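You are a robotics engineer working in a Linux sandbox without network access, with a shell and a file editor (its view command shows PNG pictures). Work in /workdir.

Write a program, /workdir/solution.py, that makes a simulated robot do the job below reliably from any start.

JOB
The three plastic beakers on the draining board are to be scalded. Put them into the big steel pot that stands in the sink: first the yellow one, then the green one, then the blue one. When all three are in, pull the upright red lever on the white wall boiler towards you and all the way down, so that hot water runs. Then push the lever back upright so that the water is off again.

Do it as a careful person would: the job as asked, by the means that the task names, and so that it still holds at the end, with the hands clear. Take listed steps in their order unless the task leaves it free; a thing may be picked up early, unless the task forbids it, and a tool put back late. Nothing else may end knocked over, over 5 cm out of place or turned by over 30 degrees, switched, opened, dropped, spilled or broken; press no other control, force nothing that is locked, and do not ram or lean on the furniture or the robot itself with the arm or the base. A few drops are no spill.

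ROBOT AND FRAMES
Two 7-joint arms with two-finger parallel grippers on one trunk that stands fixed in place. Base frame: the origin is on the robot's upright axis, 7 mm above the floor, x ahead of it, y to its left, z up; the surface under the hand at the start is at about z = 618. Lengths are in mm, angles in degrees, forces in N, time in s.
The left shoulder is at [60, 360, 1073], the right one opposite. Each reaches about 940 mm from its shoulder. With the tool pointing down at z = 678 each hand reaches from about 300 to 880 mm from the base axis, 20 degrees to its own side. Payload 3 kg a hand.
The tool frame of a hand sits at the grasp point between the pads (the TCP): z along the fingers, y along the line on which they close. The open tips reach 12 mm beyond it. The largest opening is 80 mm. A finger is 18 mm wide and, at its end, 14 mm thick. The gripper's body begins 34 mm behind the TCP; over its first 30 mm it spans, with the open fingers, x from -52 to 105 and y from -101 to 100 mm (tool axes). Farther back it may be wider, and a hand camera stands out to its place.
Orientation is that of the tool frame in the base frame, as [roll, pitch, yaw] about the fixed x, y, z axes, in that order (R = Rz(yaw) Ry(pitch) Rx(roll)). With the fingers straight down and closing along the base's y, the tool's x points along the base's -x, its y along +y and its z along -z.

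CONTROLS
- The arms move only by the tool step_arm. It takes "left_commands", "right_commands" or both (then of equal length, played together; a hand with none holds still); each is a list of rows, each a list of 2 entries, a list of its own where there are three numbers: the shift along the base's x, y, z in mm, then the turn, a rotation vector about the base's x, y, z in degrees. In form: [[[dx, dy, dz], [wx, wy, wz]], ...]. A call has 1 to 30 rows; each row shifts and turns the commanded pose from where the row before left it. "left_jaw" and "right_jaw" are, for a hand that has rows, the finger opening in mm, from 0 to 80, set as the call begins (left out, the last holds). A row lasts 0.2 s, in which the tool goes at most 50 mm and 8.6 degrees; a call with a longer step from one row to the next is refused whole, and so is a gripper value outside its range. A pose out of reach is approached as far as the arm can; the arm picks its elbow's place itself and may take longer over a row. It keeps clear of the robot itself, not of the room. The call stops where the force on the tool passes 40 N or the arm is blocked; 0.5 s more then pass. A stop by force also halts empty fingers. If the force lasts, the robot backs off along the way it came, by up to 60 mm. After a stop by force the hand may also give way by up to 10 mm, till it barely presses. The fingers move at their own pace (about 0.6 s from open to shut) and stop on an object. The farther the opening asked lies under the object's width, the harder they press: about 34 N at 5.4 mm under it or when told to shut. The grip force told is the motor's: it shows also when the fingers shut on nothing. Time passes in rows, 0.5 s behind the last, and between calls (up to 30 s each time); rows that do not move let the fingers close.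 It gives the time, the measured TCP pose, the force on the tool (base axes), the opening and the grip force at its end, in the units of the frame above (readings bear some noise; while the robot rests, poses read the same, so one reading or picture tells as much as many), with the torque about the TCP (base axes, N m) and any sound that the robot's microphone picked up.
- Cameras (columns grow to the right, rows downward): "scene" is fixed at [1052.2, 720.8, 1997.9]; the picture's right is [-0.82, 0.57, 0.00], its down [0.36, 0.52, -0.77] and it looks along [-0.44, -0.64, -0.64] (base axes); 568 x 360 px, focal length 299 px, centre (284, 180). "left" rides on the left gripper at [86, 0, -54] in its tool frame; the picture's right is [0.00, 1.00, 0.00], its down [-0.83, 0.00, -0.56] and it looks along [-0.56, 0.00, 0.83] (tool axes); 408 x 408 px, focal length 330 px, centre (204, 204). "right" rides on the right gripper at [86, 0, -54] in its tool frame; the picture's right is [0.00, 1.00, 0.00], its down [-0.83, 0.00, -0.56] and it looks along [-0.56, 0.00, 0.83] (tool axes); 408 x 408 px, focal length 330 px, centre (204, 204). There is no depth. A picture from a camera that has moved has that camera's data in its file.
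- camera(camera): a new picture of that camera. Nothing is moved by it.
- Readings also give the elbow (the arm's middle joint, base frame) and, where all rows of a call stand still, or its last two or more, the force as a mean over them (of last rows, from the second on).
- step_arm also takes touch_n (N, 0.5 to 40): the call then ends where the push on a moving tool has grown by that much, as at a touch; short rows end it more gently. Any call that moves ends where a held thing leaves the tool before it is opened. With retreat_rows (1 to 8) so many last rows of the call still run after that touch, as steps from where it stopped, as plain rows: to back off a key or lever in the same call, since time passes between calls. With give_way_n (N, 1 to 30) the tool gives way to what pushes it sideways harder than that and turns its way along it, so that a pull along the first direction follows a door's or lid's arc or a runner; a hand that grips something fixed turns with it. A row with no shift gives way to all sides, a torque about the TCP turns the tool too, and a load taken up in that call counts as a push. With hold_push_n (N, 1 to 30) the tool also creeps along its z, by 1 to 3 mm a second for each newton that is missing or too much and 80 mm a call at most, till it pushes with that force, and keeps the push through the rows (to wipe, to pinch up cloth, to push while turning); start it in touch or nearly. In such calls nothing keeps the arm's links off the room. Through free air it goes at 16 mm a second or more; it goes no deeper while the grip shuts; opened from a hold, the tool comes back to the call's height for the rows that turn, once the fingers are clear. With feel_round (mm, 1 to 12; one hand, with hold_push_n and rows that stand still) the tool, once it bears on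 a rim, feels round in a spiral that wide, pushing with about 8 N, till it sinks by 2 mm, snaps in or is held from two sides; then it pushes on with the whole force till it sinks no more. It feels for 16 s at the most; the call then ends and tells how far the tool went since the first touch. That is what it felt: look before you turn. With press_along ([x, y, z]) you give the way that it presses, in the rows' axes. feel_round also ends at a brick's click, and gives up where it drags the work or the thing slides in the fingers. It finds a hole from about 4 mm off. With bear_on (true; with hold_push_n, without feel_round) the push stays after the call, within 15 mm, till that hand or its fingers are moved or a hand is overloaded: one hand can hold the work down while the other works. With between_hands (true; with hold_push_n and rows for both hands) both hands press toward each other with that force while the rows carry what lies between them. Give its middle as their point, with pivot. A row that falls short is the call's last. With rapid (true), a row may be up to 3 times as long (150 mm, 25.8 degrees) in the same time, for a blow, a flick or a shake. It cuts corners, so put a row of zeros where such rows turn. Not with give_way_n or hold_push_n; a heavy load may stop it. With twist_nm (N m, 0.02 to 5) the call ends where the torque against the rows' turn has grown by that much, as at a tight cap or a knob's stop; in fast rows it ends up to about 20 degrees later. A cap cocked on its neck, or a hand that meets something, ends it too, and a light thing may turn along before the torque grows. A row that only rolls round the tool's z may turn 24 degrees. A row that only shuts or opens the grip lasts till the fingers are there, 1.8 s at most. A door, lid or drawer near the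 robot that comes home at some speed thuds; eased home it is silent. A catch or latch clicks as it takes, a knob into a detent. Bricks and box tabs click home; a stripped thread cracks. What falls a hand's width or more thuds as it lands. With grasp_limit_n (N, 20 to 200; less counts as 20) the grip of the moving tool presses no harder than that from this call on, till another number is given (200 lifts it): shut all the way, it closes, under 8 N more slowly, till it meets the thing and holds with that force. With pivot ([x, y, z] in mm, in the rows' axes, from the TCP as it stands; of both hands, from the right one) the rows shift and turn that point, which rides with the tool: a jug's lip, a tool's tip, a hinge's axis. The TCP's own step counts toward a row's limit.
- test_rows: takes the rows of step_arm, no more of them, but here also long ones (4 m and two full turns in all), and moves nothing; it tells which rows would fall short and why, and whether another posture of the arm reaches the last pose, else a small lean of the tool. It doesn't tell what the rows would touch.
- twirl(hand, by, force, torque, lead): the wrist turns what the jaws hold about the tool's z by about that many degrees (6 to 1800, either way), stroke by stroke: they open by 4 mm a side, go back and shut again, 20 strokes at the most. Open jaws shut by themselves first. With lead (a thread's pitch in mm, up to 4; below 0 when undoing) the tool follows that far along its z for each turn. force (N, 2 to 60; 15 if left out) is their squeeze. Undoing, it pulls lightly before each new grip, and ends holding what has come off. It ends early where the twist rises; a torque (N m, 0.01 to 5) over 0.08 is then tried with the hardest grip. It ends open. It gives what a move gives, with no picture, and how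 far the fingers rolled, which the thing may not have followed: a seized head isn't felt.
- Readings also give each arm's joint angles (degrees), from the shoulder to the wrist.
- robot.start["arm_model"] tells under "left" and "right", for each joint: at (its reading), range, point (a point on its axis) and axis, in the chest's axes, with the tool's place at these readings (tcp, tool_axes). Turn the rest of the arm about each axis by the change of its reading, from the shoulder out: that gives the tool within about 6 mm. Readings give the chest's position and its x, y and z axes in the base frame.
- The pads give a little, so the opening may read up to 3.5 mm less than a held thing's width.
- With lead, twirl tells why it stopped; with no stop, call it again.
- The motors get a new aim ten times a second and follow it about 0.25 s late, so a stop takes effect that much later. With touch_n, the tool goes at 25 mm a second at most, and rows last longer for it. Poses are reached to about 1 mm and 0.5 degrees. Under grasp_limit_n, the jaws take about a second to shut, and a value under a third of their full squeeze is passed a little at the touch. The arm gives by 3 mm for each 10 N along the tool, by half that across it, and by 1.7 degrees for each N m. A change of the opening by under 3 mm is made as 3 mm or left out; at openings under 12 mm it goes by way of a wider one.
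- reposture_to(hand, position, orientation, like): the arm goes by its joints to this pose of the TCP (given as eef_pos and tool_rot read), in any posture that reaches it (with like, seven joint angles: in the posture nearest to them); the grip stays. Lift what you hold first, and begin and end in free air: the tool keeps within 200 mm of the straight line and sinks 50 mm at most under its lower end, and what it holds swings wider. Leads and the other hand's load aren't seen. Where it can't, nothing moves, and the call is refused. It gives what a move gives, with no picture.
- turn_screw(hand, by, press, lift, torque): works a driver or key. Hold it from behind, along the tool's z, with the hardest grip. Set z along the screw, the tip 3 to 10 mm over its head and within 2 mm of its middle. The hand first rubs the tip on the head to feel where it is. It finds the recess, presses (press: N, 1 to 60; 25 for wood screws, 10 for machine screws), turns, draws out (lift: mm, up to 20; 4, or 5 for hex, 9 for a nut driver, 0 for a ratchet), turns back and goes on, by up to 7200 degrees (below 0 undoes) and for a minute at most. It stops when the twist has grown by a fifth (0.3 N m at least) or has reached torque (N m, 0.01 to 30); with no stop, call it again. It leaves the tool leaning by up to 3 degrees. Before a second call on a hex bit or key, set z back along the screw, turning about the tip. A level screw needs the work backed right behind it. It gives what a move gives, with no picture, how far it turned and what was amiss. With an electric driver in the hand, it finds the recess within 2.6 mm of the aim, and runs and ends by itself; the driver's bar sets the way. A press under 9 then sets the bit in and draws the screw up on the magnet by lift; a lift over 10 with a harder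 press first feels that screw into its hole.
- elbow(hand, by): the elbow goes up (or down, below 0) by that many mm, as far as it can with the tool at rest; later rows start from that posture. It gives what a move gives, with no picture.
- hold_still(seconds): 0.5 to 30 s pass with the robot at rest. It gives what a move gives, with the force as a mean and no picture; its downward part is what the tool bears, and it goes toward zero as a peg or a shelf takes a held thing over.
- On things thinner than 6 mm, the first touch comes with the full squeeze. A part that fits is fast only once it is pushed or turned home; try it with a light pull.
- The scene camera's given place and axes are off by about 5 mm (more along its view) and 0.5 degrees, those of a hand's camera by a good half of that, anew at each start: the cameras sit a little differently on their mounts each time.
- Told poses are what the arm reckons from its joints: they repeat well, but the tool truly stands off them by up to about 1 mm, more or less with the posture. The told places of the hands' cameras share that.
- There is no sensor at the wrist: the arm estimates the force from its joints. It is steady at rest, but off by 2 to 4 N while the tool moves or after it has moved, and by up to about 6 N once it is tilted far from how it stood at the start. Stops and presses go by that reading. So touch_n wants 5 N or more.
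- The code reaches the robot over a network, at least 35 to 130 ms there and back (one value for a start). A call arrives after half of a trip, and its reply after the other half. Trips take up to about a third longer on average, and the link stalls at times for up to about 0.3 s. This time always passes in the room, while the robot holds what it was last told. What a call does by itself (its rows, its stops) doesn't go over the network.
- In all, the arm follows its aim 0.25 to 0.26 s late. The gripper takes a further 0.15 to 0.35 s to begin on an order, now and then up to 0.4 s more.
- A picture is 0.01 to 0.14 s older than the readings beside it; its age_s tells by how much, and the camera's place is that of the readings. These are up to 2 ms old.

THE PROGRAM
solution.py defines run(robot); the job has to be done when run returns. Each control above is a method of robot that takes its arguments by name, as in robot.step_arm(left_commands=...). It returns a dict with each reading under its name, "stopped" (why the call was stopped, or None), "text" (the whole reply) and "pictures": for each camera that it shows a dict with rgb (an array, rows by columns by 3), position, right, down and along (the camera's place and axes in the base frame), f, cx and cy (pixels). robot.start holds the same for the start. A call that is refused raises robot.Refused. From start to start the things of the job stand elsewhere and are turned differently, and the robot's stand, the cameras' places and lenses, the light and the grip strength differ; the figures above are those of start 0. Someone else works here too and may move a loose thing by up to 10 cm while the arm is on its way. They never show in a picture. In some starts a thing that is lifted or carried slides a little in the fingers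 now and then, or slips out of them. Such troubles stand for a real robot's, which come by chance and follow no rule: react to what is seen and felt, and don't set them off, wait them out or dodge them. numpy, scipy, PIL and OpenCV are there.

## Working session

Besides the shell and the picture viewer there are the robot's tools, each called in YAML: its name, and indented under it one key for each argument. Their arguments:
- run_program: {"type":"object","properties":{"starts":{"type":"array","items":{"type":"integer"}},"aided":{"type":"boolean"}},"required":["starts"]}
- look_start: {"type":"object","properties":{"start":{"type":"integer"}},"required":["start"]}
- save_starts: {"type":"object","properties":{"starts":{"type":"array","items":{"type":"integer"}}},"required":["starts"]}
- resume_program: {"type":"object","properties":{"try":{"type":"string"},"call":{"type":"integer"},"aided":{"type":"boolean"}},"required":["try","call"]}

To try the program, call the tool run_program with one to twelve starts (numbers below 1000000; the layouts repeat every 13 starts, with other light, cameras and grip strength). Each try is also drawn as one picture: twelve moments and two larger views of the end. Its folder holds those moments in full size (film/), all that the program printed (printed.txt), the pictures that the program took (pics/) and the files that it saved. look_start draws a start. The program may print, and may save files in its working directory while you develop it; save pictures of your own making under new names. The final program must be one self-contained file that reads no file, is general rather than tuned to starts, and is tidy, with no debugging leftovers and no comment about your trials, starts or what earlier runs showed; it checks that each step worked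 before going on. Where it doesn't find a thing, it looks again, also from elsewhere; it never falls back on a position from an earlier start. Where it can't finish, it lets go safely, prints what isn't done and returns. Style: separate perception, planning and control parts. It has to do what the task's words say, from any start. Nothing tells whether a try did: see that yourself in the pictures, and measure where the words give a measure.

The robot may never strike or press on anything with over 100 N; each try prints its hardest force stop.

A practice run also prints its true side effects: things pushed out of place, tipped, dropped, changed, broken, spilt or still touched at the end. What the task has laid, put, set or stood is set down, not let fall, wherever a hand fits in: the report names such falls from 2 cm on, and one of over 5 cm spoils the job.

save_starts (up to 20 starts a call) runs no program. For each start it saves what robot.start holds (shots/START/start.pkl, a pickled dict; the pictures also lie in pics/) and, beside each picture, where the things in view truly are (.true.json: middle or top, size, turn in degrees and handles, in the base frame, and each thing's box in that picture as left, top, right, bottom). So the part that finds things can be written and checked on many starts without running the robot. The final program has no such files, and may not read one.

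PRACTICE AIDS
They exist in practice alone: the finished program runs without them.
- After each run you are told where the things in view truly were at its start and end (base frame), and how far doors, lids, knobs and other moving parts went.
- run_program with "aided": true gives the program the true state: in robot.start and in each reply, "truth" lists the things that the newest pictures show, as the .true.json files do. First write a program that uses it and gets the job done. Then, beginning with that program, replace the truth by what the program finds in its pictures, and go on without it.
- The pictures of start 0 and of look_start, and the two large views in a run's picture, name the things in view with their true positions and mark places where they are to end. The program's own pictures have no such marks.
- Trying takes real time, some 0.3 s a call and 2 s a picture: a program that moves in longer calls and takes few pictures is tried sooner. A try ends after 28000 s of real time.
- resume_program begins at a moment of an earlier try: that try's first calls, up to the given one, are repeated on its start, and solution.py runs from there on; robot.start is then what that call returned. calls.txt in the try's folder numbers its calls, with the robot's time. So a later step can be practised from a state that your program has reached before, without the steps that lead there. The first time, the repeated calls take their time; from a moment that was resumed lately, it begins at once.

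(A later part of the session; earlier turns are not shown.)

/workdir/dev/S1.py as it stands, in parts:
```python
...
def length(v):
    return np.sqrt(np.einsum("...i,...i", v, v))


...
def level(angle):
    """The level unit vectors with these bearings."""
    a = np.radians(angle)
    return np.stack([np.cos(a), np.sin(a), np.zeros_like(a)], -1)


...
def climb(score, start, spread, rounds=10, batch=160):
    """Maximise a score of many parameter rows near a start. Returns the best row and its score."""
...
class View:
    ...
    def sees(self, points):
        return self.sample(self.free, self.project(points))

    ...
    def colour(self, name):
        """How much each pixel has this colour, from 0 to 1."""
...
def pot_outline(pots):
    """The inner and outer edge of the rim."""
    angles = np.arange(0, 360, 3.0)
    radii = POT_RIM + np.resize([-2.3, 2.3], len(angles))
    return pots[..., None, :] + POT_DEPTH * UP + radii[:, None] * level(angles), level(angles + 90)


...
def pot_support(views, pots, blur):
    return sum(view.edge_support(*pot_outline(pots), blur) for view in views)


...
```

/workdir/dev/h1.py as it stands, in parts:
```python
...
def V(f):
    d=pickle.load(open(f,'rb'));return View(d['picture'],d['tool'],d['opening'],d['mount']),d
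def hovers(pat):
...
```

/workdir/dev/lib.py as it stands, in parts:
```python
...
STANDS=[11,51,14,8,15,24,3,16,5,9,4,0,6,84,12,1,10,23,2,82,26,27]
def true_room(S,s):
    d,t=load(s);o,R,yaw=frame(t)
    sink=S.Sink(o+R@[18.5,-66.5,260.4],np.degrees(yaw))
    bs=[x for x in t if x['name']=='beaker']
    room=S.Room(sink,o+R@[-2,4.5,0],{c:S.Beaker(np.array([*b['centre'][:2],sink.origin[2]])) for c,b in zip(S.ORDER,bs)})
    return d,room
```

View /tmp/m.png

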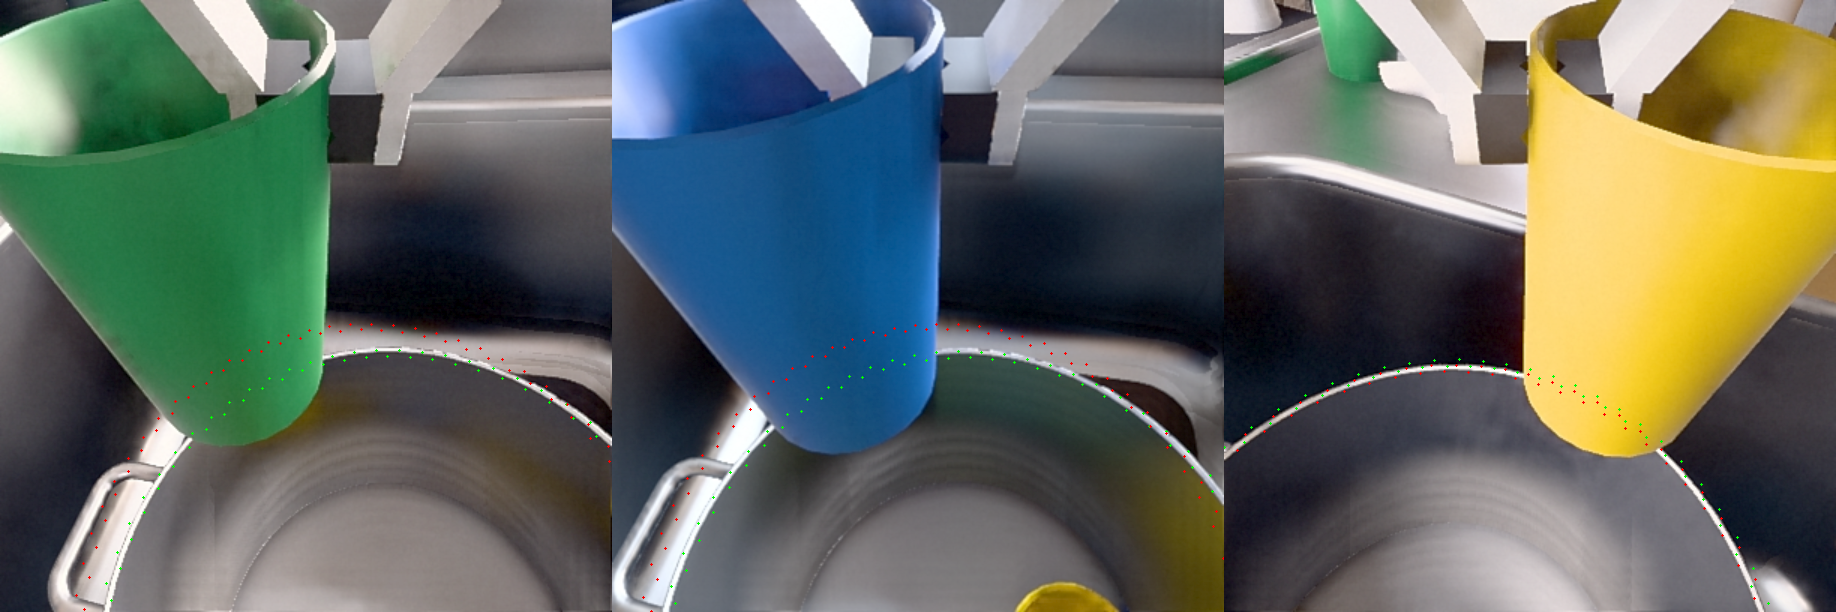

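```bash
cd /workdir && cat > dev/h2.py <<'E'
from h1 import *
import S1 as S
T=np.array([true_room(S,s)[1].pot for s in STANDS]);rng=np.random.default_rng(1)
def fine(views,guess):
    pot,sup=climb(lambda p:pot_support(views,p,1)-0.0003*length(p-guess)**2,guess,[3,3,1e-3],5)
    seen=sum(v.sees(pot_outline(pot)[0]).mean() for v in views);return pot,sup/max(seen,.15),seen
E=[];C=[];F=[]
for f,pot,c in hovers('03[345]_*'):
    v,d=V(f);pos,rot=d['tool'];best=None
    m=v.colour(c)>0.5;m=ndimage.binary_dilation(ndimage.binary_fill_holes(m),iterations=3);v.free*=~m
    t=T[length((T-pot)[:,:2]).argmin()]
    p,cl,seen=fine([v],pot);C.append((cl,seen,length(p-pot)))
    if length((t-pot)[:2])<8:E.append([length((x-t)[:2]) for x in (pot,p,(p+pot)/2)])
    for k in range(12):
        dd=rng.uniform(15,100);g=pot+dd*level(rng.uniform(0,360));p2,cl2,s2=fine([v],g);F.append((dd,cl2,length(p2-g)))
E=np.array(E);C=np.array(C);F=np.array(F);np.set_printoptions(precision=2)
print(len(E),E.mean(0),E.max(0));print(np.sort(C[:,0])[:8],np.sort(C[:,1])[:5],np.sort(C[:,2])[-8:]);print(F[np.argsort(-F[:,1])[:12]],len(F))
E
cd dev && python h2.py
```

```text
53 [1.45 1.86 1.1 ] [3.77 2.97 2.63]
[0.6  0.61 0.61 0.65 0.66 0.69 0.69 0.7 ] [0.2  0.22 0.23 0.25 0.28] [4.7  4.87 5.08 5.14 5.31 5.47 5.49 6.36]
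[[16.69  0.66 11.97]
 [15.61  0.65 13.59]
 [20.55  0.63 15.34]
 [18.61  0.63 15.02]
 [20.83  0.61 15.43]
 [15.83  0.6  15.82]
 [19.55  0.58 18.05]
 [15.47  0.58 17.17]
 [15.32  0.58 15.09]
 [15.83  0.56 16.28]
 [18.14  0.56 15.77]
 [15.17  0.55 16.16]] 852
```

```bash
cd /workdir && wc -l src/*.py && cat dev/build.sh && cat src/10_head.py src/15_debug.py
```

```text
  148 src/10_head.py
    8 src/15_debug.py
  458 src/20_see.py
  206 src/30_arm.py
  350 src/40_plan.py
  136 src/50_control.py
  511 src/60_job.py
 1817 total
#!/bin/bash
cd /workdir
if [ "$1" = final ]; then cat src/*.py | grep -v '#DBG' > solution.py; else cat src/*.py > solution.py; fi
cat src/*.py > dev/S1.py
python -c "import ast;ast.parse(open('/workdir/solution.py').read())" && wc -l solution.py
"""Scald three beakers: stand them in the pot in the sink, then open and shut the boiler's tap.

Parts: dimensions, geometry, perception, planning, control, and the job itself.
Lengths are in mm, joint angles in radians, other angles in degrees.
"""
import itertools
from dataclasses import dataclass, field, replace
from functools import partial

import cv2
import numpy as np
from scipy import ndimage
from scipy.spatial.transform import Rotation, Slerp

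# ======================================================================================
# Dimensions
# ======================================================================================

HANDS = ("left", "right")
ORDER = ("yellow", "green", "blue")
UP = np.array([0.0, 0.0, 1.0])

WORKTOP_HEIGHT = 893.0          # a standard worktop; only the start of the search for the real one
SINK_HALF, SINK_CORNER, SINK_DEPTH = 251.0, 75.0, 266.0
POT_INNER, POT_RIM, POT_HANDLES, POT_DEPTH = 125.7, 128.2, 175.0, 194.5
POT_FLOOR = -260.5              # above the worktop
BEAKER_HEIGHT, BEAKER_RIM, BEAKER_FOOT = 100.5, 35.3, 26.3
BEAKER_WALL_SLOPE = 4.5
SCRAP_LENGTH, SCRAP_WIDTH = 130.0, 60.0
LEVER_LENGTH, LEVER_WIDTH, LEVER_TRAVEL = 73.0, 18.0, 60.0

CAMERA_IN_TOOL = np.array([86.8, 0.0, -53.7])
CAMERA_SLANT = 34.1             # between the camera's view and the fingers

# The fittings in the sink's frame: origin in the middle of the sink's opening,
# x toward the wall, y toward the draining board.
TAP_IN_SINK = np.array([-38.0, 147.0, 568.0])
FITTING_BOXES = np.array([
    [[-322, -320, -40], [-294, 1600, 12]],      # front lip
    [[-322, -330, -40], [380, -303, 172]],      # end upstand
    [[300, -900, -900], [900, 2000, 1500]],     # wall
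    [[66, -72, 475], [400, 320, 1500]],         # boiler
    [[40, 38, 530], [70, 125, 665]],            # its control panel
    [[150, -20, 205], [400, 210, 290]],         # mixer
    [[170, 305, 0], [400, 800, 225]],           # stores at the back of the board
    [[-75, 627, 0], [121, 823, 208]],           # paper roll
    [[-1500, 1080, -900], [-320, 2000, 15]],    # side table
    [[-1500, 1210, 0], [-450, 2000, 1500]],     # its shelves
], float)
TAP_BOX = np.array([[[-56, 129, 502], [70, 165, 643]]], float)
SPOUT_BALLS = np.array([[142 - 90 * np.cos(a), 123 + 28 * np.cos(a), 330 + 90 * np.sin(a), 15]
                        for a in np.linspace(0, 3.6, 13)])


# ======================================================================================
# Geometry
# ======================================================================================

def unit(v):
    v = np.asarray(v, float)
    return v / (np.linalg.norm(v, axis=-1, keepdims=True) + 1e-12)


def length(v):
    return np.sqrt(np.einsum("...i,...i", v, v))


def turn(vector):
    """Rotation matrices of rotation vectors."""
    return Rotation.from_rotvec(vector, degrees=True).as_matrix()


def turn_between(first, second):
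    """Rotation vectors, in base axes, that take the first orientations to the second."""
    return Rotation.from_matrix(second @ np.swapaxes(first, -1, -2)).as_rotvec(degrees=True)


def apply(rot, vector):
    return np.einsum("...ij,...j->...i", rot, vector)


def bearing(v):
    return np.degrees(np.arctan2(v[..., 1], v[..., 0]))


def level(angle):
    """The level unit vectors with these bearings."""
    a = np.radians(angle)
    return np.stack([np.cos(a), np.sin(a), np.zeros_like(a)], -1)


def tool_rot(heading, tilt, spin=0.0):
    """Fingers down, then tilted to point along the heading, then spun about their own axis."""
    angles = np.stack(np.broadcast_arrays(heading, -np.asarray(tilt), spin), -1)
    return Rotation.from_euler("ZYZ", angles, degrees=True).as_matrix() @ np.diag([-1.0, 1.0, -1.0])


def combinations(*axes):
    """All combinations of the given values, one array for each axis."""
    return np.array(list(itertools.product(*axes)), float).T


@dataclass
class Sink:
    """The middle of the sink's opening and the bearing toward the wall."""
    origin: np.ndarray
    heading: float

    @property
    def rot(self):
        return turn(self.heading * UP)

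    def to_base(self, points):
        return np.asarray(points, float) @ self.rot.T + self.origin

    def from_base(self, points):
        return (points - self.origin) @ self.rot

    def inside_by(self, points):
        """How far inside the opening's outline points lie, seen from above."""
        off = np.abs(self.from_base(points)[..., :2]) - (SINK_HALF - SINK_CORNER)
        return SINK_CORNER - length(np.maximum(off, 0)) - np.minimum(off.max(-1), 0)

    def holds(self, points):
        return self.inside_by(points) > 15

    def on_board(self, points):
        local = self.from_base(points)
        return (np.abs(local[..., 0]) < 310) & (local[..., 1] > 150) & (local[..., 1] < 1300)


@dataclass
class Beaker:
    """The middle of a beaker's foot and the direction from there to its mouth."""
    foot: np.ndarray
    axis: np.ndarray = field(default_factory=UP.copy)

    @property
    def mouth(self):
        return self.foot + BEAKER_HEIGHT * self.axis

    @property
    def middle(self):
        return self.foot + BEAKER_HEIGHT / 2 * self.axis

    @property
    def upright(self):
        return self.axis[2] > 0.9
import pickle, time  #DBG
np.set_printoptions(suppress=True, precision=1, linewidth=220, legacy="1.25")  #DBG
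def log(*a): print(*[round(float(x), 2) if isinstance(x, (float, np.floating)) else x for x in a], flush=True)  #DBG
_kept = []  #DBG
def keep(picture, hand):  #DBG
    _kept.append(dict(picture=picture, tool=(hand.pos, hand.rot), opening=hand.width, mount=hand.mount_error, hand=hand.name, t=hand.reading["t"]))  #DBG
    pickle.dump(_kept[-1], open(f"v{len(_kept):02d}.pkl", "wb"))  #DBG
def truth(hand, name, key): return [x[key] for x in hand.reading.get("truth", []) if x["name"] == name and key in x]  #DBG
```

```bash
cd /workdir && cat src/20_see.py
```

```text
# ======================================================================================
# Perception
# ======================================================================================

def ramp(x, zero, one):
    return np.clip((x - zero) / (one - zero), 0, 1)


def climb(score, start, spread, rounds=10, batch=160):
    """Maximise a score of many parameter rows near a start. Returns the best row and its score."""
    rng = np.random.default_rng(0)
    mean, cov = np.asarray(start, float), np.diag(np.square(spread))
    best, best_score = mean, -np.inf
    for _ in range(rounds):
        rows = np.r_[[mean, best], rng.multivariate_normal(mean, cov, batch)]
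        scores = score(rows)
        elite = rows[np.argsort(-scores)[:batch // 8]]
        best, best_score = elite[0], scores.max()
        cov = 0.15 * cov + 0.85 * (elite - mean).T @ (elite - mean) / len(elite)
        mean = elite.mean(0)
    return best, best_score


class View:
    """One picture with its camera. A hand's picture also knows the tool's pose and opening."""

    def __init__(self, picture, tool=None, opening=None, mount_error=(0, 0, 0)):
        self.rgb = np.asarray(picture["rgb"], np.float32)
        self.axes = np.array([picture["right"], picture["down"], picture["along"]], float)
        self.told_position = np.array(picture["position"], float)
        self.focal, self.centre = picture["f"], complex(picture["cx"] - 0.5, picture["cy"] - 0.5)
        self.tool, self.opening = tool, opening
        self._maps = {}
        self.set_mount_error(mount_error)

    def set_mount_error(self, error):
        """Shift the camera in its own axes, and leave the fingers out of the picture."""
        self.position = self.told_position + np.asarray(error) @ self.axes
        self.free = np.ones(self.rgb.shape[:2], np.float32)
        if self.tool is not None:
            pos, rot = self.tool
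            for side in (-1, 1):
                corners = [(x, side * (self.opening / 2 + y), z) for x in (-11, 11)
                           for y, z in ((-2, 13), (16, 13), (-2, -6), (8, -30), (30, -30))]
                self.hide(pos + np.array(corners) @ rot.T)

    def cover(self, corners):
        """A mask of the convex shape that the corners span in the picture."""
        pixels = self.project(corners)
        hull = cv2.convexHull(np.c_[pixels.real, pixels.imag].round().astype(np.int32))
        return cv2.fillConvexPoly(np.zeros_like(self.free), hull, 1)

    def hide(self, corners):
        self.free *= 1 - self.cover(corners)

    def hide_all_but(self, corners):
        self.free *= self.cover(corners)

    def project(self, points):
        """Pixels as complex numbers, column + i row."""
        local = (points - self.position) @ self.axes.T
        return self.centre + self.focal * (local[..., 0] + 1j * local[..., 1]) / np.maximum(local[..., 2], 1)

    def on_level(self, pixels, height):
        """Where the rays through the pixels meet a level plane."""
        slope = (pixels - self.centre) / self.focal
        rays = np.stack([slope.real, slope.imag, np.ones(slope.shape)], -1) @ self.axes
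        return self.position + rays * (height - self.position[2]) / np.minimum(rays[..., 2:], -1e-3)

    @staticmethod
    def sample(image, pixels):
        return ndimage.map_coordinates(image, [pixels.imag, pixels.real], order=1)

    def sees(self, points):
        return self.sample(self.free, self.project(points))

    def edges(self, blur):
        """Edge strength from 0 to 1, with twice the gradient's direction as the complex angle."""
        if "edges" not in self._maps:
            light = np.log(self.rgb + 30)
            dx, dy = (ndimage.gaussian_filter(light, (1, 1, 0), order) for order in ((0, 1, 0), (1, 0, 0)))
            doubled = (dx + 1j * dy) ** 2
            self._maps["edges"] = doubled.mean(2) / (np.abs(doubled).mean(2) + 0.04 ** 2)
        if blur not in self._maps:
            gain = np.hypot(1.7, blur) / np.hypot(1.7, 1)
            self._maps[blur] = gain * ndimage.gaussian_filter(self._maps["edges"], blur)
        return self._maps[blur]

    def colour(self, name):
        """How much each pixel has this colour, from 0 to 1."""
        if name not in self._maps:
            smooth = cv2.GaussianBlur(self.rgb, (0, 0), 0.7)
            hue, saturation, value = cv2.split(cv2.cvtColor(smooth, cv2.COLOR_RGB2HSV))
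            saturation = saturation * value / (value + 2)
            purer_than_card = np.clip((57 - hue) / 25 - 0.5 * ramp(value, 190, 230), 0.2, 0.8)
            middle, width, least = {"yellow": (50, 17, purer_than_card), "green": (138, 38, 0.45),
                                    "blue": (226, 22, 0.7 - 0.25 * ramp(value, 60, 150)),
                                    "red": (357, 16, 0.45)}[name]
            off = np.abs((hue - middle + 180) % 360 - 180)
            self._maps[name] = ramp(off, width + 4, width - 2) * ramp(saturation, least - 0.1, least + 0.1)
        return self._maps[name]

    def edge_support(self, points, tangents, blur, with_fingers=False):
        """How well edges in the picture follow each of the outlines."""
        pixels = self.project(points)
        along = self.project(points + tangents) - pixels
        agreement = -(self.sample(self.edges(blur), pixels) * np.exp(-2j * np.angle(along))).real
        return (agreement if with_fingers else agreement * self.sample(self.free, pixels)).mean(-1)

    def colour_support(self, name, points, outward, margin):
        """How well each outline has the colour just inside it and not just outside."""
        inner, outer = self.project(points - margin * outward), self.project(points + margin * outward)
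        seen = self.sample(self.free, inner) * self.sample(self.free, outer)
        return (seen * (self.sample(self.colour(name), inner) - self.sample(self.colour(name), outer))).mean(-1)


def along_segments(segments, count):
    """Evenly spread points on line segments, and the segments' directions there."""
    start, end = np.asarray(segments, float).transpose(1, 0, 2)[:, :, None]
    points = start + np.linspace(0.1, 0.9, count)[:, None] * (end - start)
    return points.reshape(-1, 3), np.repeat(unit(end - start), count, 1).reshape(-1, 3)


# ---- the hand cameras' true places

FINGER_EDGES = np.array([
    [(9, 14, 10.6), (9, 0, 10.5)], [(9, 14.1, 10.6), (9, 14.1, -4)], [(9, 9.2, 10.5), (9, 9.4, -4.5)],
    [(9, 8, -4.8), (9, 0, -4.7)], [(9, 8.1, -4.8), (-9, 8.3, -4.8)], [(-9, 8.3, -4.8), (-9, 0, -4.7)],
    [(-9, 8.3, -4.8), (-9.5, 11.5, -10.3)]])


def find_mount_error(views):
    """How far a hand camera sits from its told place, from where the fingers show in its pictures."""
    outlines = []
    for view in views:
        edges = FINGER_EDGES + [0, view.opening / 2, 0]
        points, tangents = along_segments(np.r_[edges, edges * [1, -1, 1]], 7)
        pos, rot = view.tool
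        outlines.append((view, pos + points @ rot.T + view.position - view.told_position, tangents @ rot.T))

    def score(errors, blur):
        support = [view.edge_support(points - (errors @ view.axes)[:, None], tangents, blur, True)
                   for view, points, tangents in outlines]
        return np.mean(support, 0) - 2e-4 * length(errors) ** 2

    grid = combinations(*[np.arange(-9, 9.1, 1)] * 3).T
    return climb(lambda errors: score(errors, 1), grid[score(grid, 2).argmax()], [0.6] * 3, 5, 80)[0]


# ---- the pot and the sink

def pot_outline(pots):
    """The inner and outer edge of the rim."""
    angles = np.arange(0, 360, 3.0)
    radii = POT_RIM + np.resize([-2.3, 2.3], len(angles))
    return pots[..., None, :] + POT_DEPTH * UP + radii[:, None] * level(angles), level(angles + 90)


def sink_outline(origins, headings):
    straight = SINK_HALF - SINK_CORNER
    angles = np.arange(7.5, 90, 15)
    points = np.r_[[(SINK_HALF, y, 0) for y in np.linspace(-straight, straight, 20)],
                   [straight, straight, 0] + SINK_CORNER * level(angles)]
    tangents = level(np.r_[np.zeros(20), angles] + 90)
    rots = turn((headings[:, None] + [0, 90, 180, 270]).reshape(-1, 1) * UP).transpose(0, 2, 1)
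    shape = (len(headings), -1, 3)
    return origins[:, None] + (points @ rots).reshape(shape), (tangents @ rots).reshape(shape)


def pot_support(views, pots, blur):
    return sum(view.edge_support(*pot_outline(pots), blur) for view in views)


def sink_support(views, rows, height, blur):
    """Support for sinks given as rows of x, y and heading."""
    outline = sink_outline(np.c_[rows[:, :2], np.full(len(rows), height)], rows[:, 2])
    return sum(view.edge_support(*outline, blur) for view in views)


def pot_candidates(views, centre, reach, count):
    """The likeliest places of the pot on the level of the centre and within reach of it."""
    xs, ys = (np.arange(-r, r + 1, 7.0) for r in reach)
    grid = centre + combinations(xs, ys, [0]).T
    scores = np.concatenate([pot_support(views, part, 3) for part in np.array_split(grid, len(xs))])
    peaks = np.flatnonzero(scores == ndimage.maximum_filter(scores.reshape(len(xs), -1), 9).ravel())
    return grid[peaks[np.argsort(-scores[peaks])[:count]]]


def fit_pot(views, guess, spread):
    """The pot near a guess, how clear its rim is where it is in view, and how much rim is in view."""
    def score(pots, blur):
        return pot_support(views, pots, blur) - 0.002 * ((pots[:, 2] - guess[2]) / spread[2]) ** 2

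    pot = climb(lambda pots: score(pots, 3), guess, spread, 6)[0]
    pot, support = climb(lambda pots: score(pots, 1), pot, np.minimum(spread, 2), 6)
    seen = sum(view.sees(pot_outline(pot)[0]).mean() for view in views)
    return pot, support / max(seen, 0.15), seen


def fit_sink(views, guess, height):
    row = np.r_[guess.origin[:2], guess.heading]
    for blur, spread in ((3, [8, 8, 2]), (2, [3, 3, 0.7])):
        row, support = climb(lambda rows, b=blur: sink_support(views, rows, height, b), row, spread, 5)
    return Sink(np.r_[row[:2], height], row[2]), support


def find_pot_and_sink(views):
    """Search all that the arms reach for the pot with the sink round it.

    The sink's heading is only known up to a quarter turn. Returns None if they don't show.
    """
    best, best_support = None, 0.03
    centre = np.array([600, 0, WORKTOP_HEIGHT + POT_FLOOR])
    for guess in pot_candidates(views, centre, (500, 1050), 6):
        pot = fit_pot(views, guess, [5, 5, 3])[0]
        height = pot[2] - POT_FLOOR
        offsets = np.arange(-120, 121, 12.0)
        rows = combinations(offsets + pot[0], offsets + pot[1], np.arange(0, 90, 4.0)).T
        row = rows[sink_support(views, rows, height, 3).argmax()]
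        sink, support = fit_sink(views, Sink(np.r_[row[:2], height], row[2]), height)
        support *= pot_support(views, pot, 1)
        if support > best_support:
            best, best_support = (pot, sink), support
    return best


def face_the_wall(views, sink):
    """Of the sink's four headings, the one with the robot in front and the beakers on the board."""
    def evidence(option):
        if option.from_base(np.zeros(3))[0] > -SINK_HALF:
            return 0
        return sum(fit_resting_beaker(views, colour, sink.origin[2], False, option.on_board)[1]
                   for colour in ORDER)

    options = [Sink(sink.origin, (sink.heading + quarter + 180) % 360 - 180) for quarter in (0, 90, 180, 270)]
    scores = [evidence(option) for option in options]
    return options[int(np.argmax(scores))] if max(scores) > sorted(scores)[-2] + 0.25 else None


# ---- the beakers

def across(axis, toward):
    """Two unit vectors square to the axis, the first as near the given direction as may be."""
    first = unit(toward - (toward * axis).sum(-1, keepdims=True) * axis)
    return first, np.cross(axis, first)


def cone_outline(eye, foot, axis, height, foot_radius, top_radius, count=12):
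    """Points, tangents and outward directions of the silhouettes of blunt cones."""
    near, side = across(axis, eye - foot)
    eye_height, eye_radius = ((eye - foot) * axis).sum(-1), ((eye - foot) * near).sum(-1)
    widening = (top_radius - foot_radius) / height
    limb = np.arccos(np.clip((foot_radius + widening * eye_height) / (eye_radius + 1e-6), -1, 1))[:, None]
    run = (np.arange(count) + 0.5) / count
    near_arc, far_arc = limb * (2 * run - 1), np.pi + (np.pi - limb) * (2 * run - 1)
    foot_arc = np.where(eye_height[:, None] > 0, near_arc, far_arc)
    top_arc = np.where(eye_height[:, None] < height, near_arc, far_arc)
    rim_only = limb < 0.8
    rim = np.pi + (np.pi - limb) * np.linspace(-1, 1, 4 * count)
    angles = np.where(rim_only, rim, np.c_[foot_arc, top_arc, limb + 0 * run, -limb + 0 * run])[..., None]
    heights = height * np.where(rim_only, 1, np.r_[0 * run, 0 * run + 1, run, run])[..., None]
    radial = np.cos(angles) * near[:, None] + np.sin(angles) * side[:, None]
    points = foot[:, None] + heights * axis[:, None] + (foot_radius + widening * heights) * radial
    on_arc = (rim_only | (np.arange(4 * count) < 2 * count))[..., None]
    tangents = np.where(on_arc, np.cross(axis[:, None], radial), axis[:, None] + widening * radial)
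    outward = unit(np.cross(tangents, points - eye))
    from_middle = points - (foot + height / 2 * axis)[:, None]
    return points, tangents, outward * np.sign((outward * from_middle).sum(-1, keepdims=True))


def beaker_outline(view, feet, axes):
    return cone_outline(view.position, feet, np.broadcast_to(axes, feet.shape),
                        BEAKER_HEIGHT, BEAKER_FOOT, BEAKER_RIM)


def hide_beakers(view, beakers):
    for beaker in beakers:
        if view.sees(np.array([beaker.foot, beaker.middle, beaker.mouth])).any():
            view.hide(beaker_outline(view, beaker.foot[None], beaker.axis)[0][0])


def beaker_support(views, colour, feet, axes, slack):
    """How well beakers fit the pictures within the slack, for the part of them that is in view."""
    support, seen = 0, 0
    angles = np.linspace(-1.3, 1.3, 12)[:, None]
    for view in views:
        points, tangents, outward = beaker_outline(view, feet, axes)
        near, side = across(axes, view.position - feet)
        radial = np.cos(angles) * near[:, None] + np.sin(angles) * side[:, None]
        lip = (feet + BEAKER_HEIGHT * axes)[:, None] + (BEAKER_RIM - 2) * radial
        pixel = length(feet.mean(0) - view.position) / view.focal
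        blur = int(np.clip(round(slack / pixel), 1, 6))
        filled = view.sample(view.colour(colour), view.project(points - 12 * outward)).mean(-1)
        in_view = view.sees(points).mean(-1)
        edges = (0.8 * view.edge_support(points, tangents, blur)
                 + 0.2 * view.edge_support(lip, np.cross(axes[:, None], radial), blur))
        contrast = view.colour_support(colour, points, outward, min(2 * pixel + 1.5 * slack, 9))
        weight = 1 if view.tool is not None else 0.3
        support += weight * (0.4 * contrast + 0.6 * edges * ramp(filled, 0, 0.6 * in_view + 1e-3))
        seen += weight * in_view
    return support / (0.9 * np.maximum(seen, 0.27) + 0.06)


def resting(rows, height, lying):
    """Feet and axes of beakers at rest on a level, from rows of their middles' x, y and heading."""
    if not lying:
        return np.c_[rows[:, :2], np.full(len(rows), height)], np.tile(UP, (len(rows), 1))
    axes = unit(level(rows[:, 2]) + UP * (BEAKER_RIM - BEAKER_FOOT) / BEAKER_HEIGHT)
    middles = np.c_[rows[:, :2], np.full(len(rows), height + (BEAKER_RIM + BEAKER_FOOT) / 2)]
    return middles - BEAKER_HEIGHT / 2 * axes, axes


def fit_resting_beaker(views, colour, height, lying, allowed):
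    """The best fit, and its support, of a beaker on one level and at allowed places."""
    rng = np.random.default_rng(0)
    middles = []
    for view in views:
        rows, columns = np.nonzero(view.colour(colour) * view.free > 0.6)
        found = view.on_level(columns + 1j * rows, height + (31 if lying else 55))
        middles.append(rng.permutation(found[allowed(found)])[:200 if lying else 700])
    middles = np.concatenate(middles)
    if not len(middles):
        return None, 0
    headings = np.arange(0, 360, 30.0) if lying else [0.0]
    rows = np.array([(x, y, heading) for x, y, _ in middles for heading in headings])

    def score(rows, slack):
        return beaker_support(views, colour, *resting(rows, height, lying), slack)

    start = rows[score(rows, 6).argmax()]
    offsets = np.arange(-40, 41, 4.0)
    rows = start + combinations(offsets, offsets, [-15, 0, 15, 165, 180, 195] if lying else [0]).T
    row = climb(lambda rows: score(rows, 2.5), rows[score(rows, 2.5).argmax()], [2, 2, 6], 3, 64)[0]
    row, support = climb(lambda rows: score(rows, 0.7), row, [1.5, 1.5, 3], 5, 64)
    feet, axes = resting(row[None], height, lying)
    return Beaker(feet[0], axes[0]), support


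BEAKER_SEEN = 0.4


def find_beaker(views, colour, sink, anywhere=False):
    """The beaker standing on the board or, if anywhere, also lying, in the sink or in the pot."""
    places = [(0, False, sink.on_board)]
    if anywhere:
        places += [(POT_FLOOR, False, sink.holds), (0, True, sink.on_board), (POT_FLOOR, True, sink.holds)]
    best, best_support = None, BEAKER_SEEN
    for height, lying, allowed in places:
        beaker, support = fit_resting_beaker(views, colour, sink.origin[2] + height, lying, allowed)
        if support - 0.04 * lying > best_support:
            best, best_support = beaker, support
    return best


def fit_held_beaker(view, colour, expected):
    """The beaker in the fingers, which may have swung and slid between the pads; None if not seen."""
    pos, rot = view.tool

    def beakers(rows):
        swing = turn(rows[:, :1] * rot[:, 1] + rows[:, 2:] * rot[:, 0])
        axes = swing @ expected.axis
        return pos + swing @ (expected.foot - pos) - rows[:, 1:2] * axes, axes

    def score(rows, slack):
        return beaker_support([view], colour, *beakers(rows), slack) - 0.002 * rows[:, 2] ** 2

    rows = combinations(np.arange(-45, 46, 2.5), np.arange(-9, 25, 3), [0]).T
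    row, support = climb(lambda rows: score(rows, 0.7), rows[score(rows, 2).argmax()], [1.5, 1.5, 1], 7, 96)
    feet, axes = beakers(row[None])
    return Beaker(feet[0], axes[0]) if support > 0.3 else None


# ---- paper at a beaker's foot

def scrap_support(view, middles, headings):
    """How far each strip has creases along both its halves and is paler than the board on three sides."""
    along, side = level(headings)[:, None], level(headings + 90)[:, None]
    run = np.linspace(-0.3, 0.4, 12)[:, None]
    borders = [(SCRAP_LENGTH * run * along + sign * SCRAP_WIDTH / 2 * side, sign * side) for sign in (-1, 1)]
    borders += [(SCRAP_LENGTH / 2 * along + SCRAP_WIDTH * (run - 0.05) * side, along)]
    light = ndimage.gaussian_filter(np.log(view.rgb.min(2) + 30), 1.5)
    contrasts = []
    for border, outward in borders:
        inner, outer = (view.project(middles[:, None] + 6 * UP + border + way * outward) for way in (-9, 9))
        contrast = np.tanh((view.sample(light, inner) - view.sample(light, outer)) / 0.25)
        contrasts.append((contrast * view.sample(view.free, inner) * view.sample(view.free, outer)).mean(-1))
    lengthwise, crosswise = combinations(SCRAP_LENGTH * run[:, 0], np.linspace(4, SCRAP_WIDTH / 2, 6))[..., None]
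    creases = [view.edge_support(middles[:, None] + 12 * UP + lengthwise * along + sign * crosswise * side, along, 2)
               for sign in (-1, 1)]
    return (0.5 * np.min(contrasts, 0) + 0.5 * np.mean(contrasts, 0)) * ramp(np.min(creases, 0), 0, 0.06)


def fit_scrap(views, beaker, sink):
    """The bearing of the likeliest scrap that runs out from the beaker's foot, and its support."""
    def score(rows):
        middles = beaker.foot + rows[:, 1:2] * level(rows[:, 0])
        support = np.mean([scrap_support(view, middles, rows[:, 0] + rows[:, 2]) for view in views], 0)
        has_room = sink.on_board(middles + SCRAP_LENGTH / 2 * level(rows[:, 0])) & (sink.inside_by(middles) < -30)
        return support * has_room - 0.02 * ((rows[:, 1] - touching) / 15) ** 2

    touching = BEAKER_FOOT + SCRAP_LENGTH / 2
    rows = combinations(np.arange(0, 360, 3.0), touching + np.array([-9, 0, 9]), [-8, 0, 8]).T
    row, support = climb(score, rows[score(rows).argmax()], [2, 4, 3], 4, 80)
    return row[0], support


# ---- the lever

@dataclass
class Lever:
    """The lever's pivot, the bearing toward the wall and how far it is pulled from upright."""
    pivot: np.ndarray
    heading: float
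    angle: float
    grip: float = 56.0          # how far from the pivot it is taken

    def direction(self, angle):
        angle = np.radians(np.asarray(angle))[..., None]
        return np.cos(angle) * UP - np.sin(angle) * level(self.heading)

    def angle_of(self, point):
        off = point - self.pivot
        return np.degrees(np.arctan2(-off @ level(self.heading), off[2]))


def lever_outline(view, pivots, directions, heading):
    """The silhouettes of the bar and of the cap that it stands on."""
    width = level(heading + 90)
    thickness = np.cross(width, directions)
    side = across(directions, view.position - pivots)[1]
    half = (7.2 * np.abs(side @ width) + 3.2 * np.abs((side * thickness).sum(-1)) + 1)[:, None] * side
    run = np.linspace(26, LEVER_LENGTH - 3, 10)[:, None]
    flanks = [(pivots + sign * half)[:, None] + run * directions[:, None] for sign in (1, -1)]
    top = (pivots + LEVER_LENGTH * directions)[:, None] + np.linspace(-0.6, 0.6, 10)[:, None] * half[:, None]
    bar = (np.concatenate(flanks + [top], 1), np.repeat(np.stack([directions, directions, side], 1), 10, 1),
           np.repeat(np.stack([side, -side, directions], 1), 10, 1))
    cap = cone_outline(view.position, pivots, directions, 20.0, 16.0, 16.0, 6)
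    return [np.concatenate(parts, 1) for parts in zip(bar, cap)]


def fit_lever(views, guess, spread):
    """The lever with its pivot near the guess, at any angle; None if it is not seen there."""
    def score(rows, slack):
        support = 0
        for view in views:
            points, tangents, outward = lever_outline(view, rows[:, :3], guess.direction(rows[:, 3]), guess.heading)
            blur = int(np.clip(round(slack * view.focal / length(guess.pivot - view.position)), 1, 6))
            support += view.colour_support("red", points, outward, 1 + 1.2 * slack)
            support += view.edge_support(points, tangents, blur)
        return support / (2 * len(views)) - 0.005 * (length(rows[:, :3] - guess.pivot) / spread) ** 2

    offsets = np.linspace(-2.4, 2.4, 9) * spread
    rows = np.r_[guess.pivot, 0] + combinations(offsets, offsets, offsets, np.arange(0, 61, 10)).T
    row = climb(lambda rows: score(rows, 2.5), rows[score(rows, 5).argmax()], [spread / 3] * 3 + [4], 5)[0]
    row, support = climb(lambda rows: score(rows, 0.7), row, [1, 1, 1, 1.5], 7)
    return Lever(row[:3], guess.heading, row[3]) if support > 0.35 else None
```

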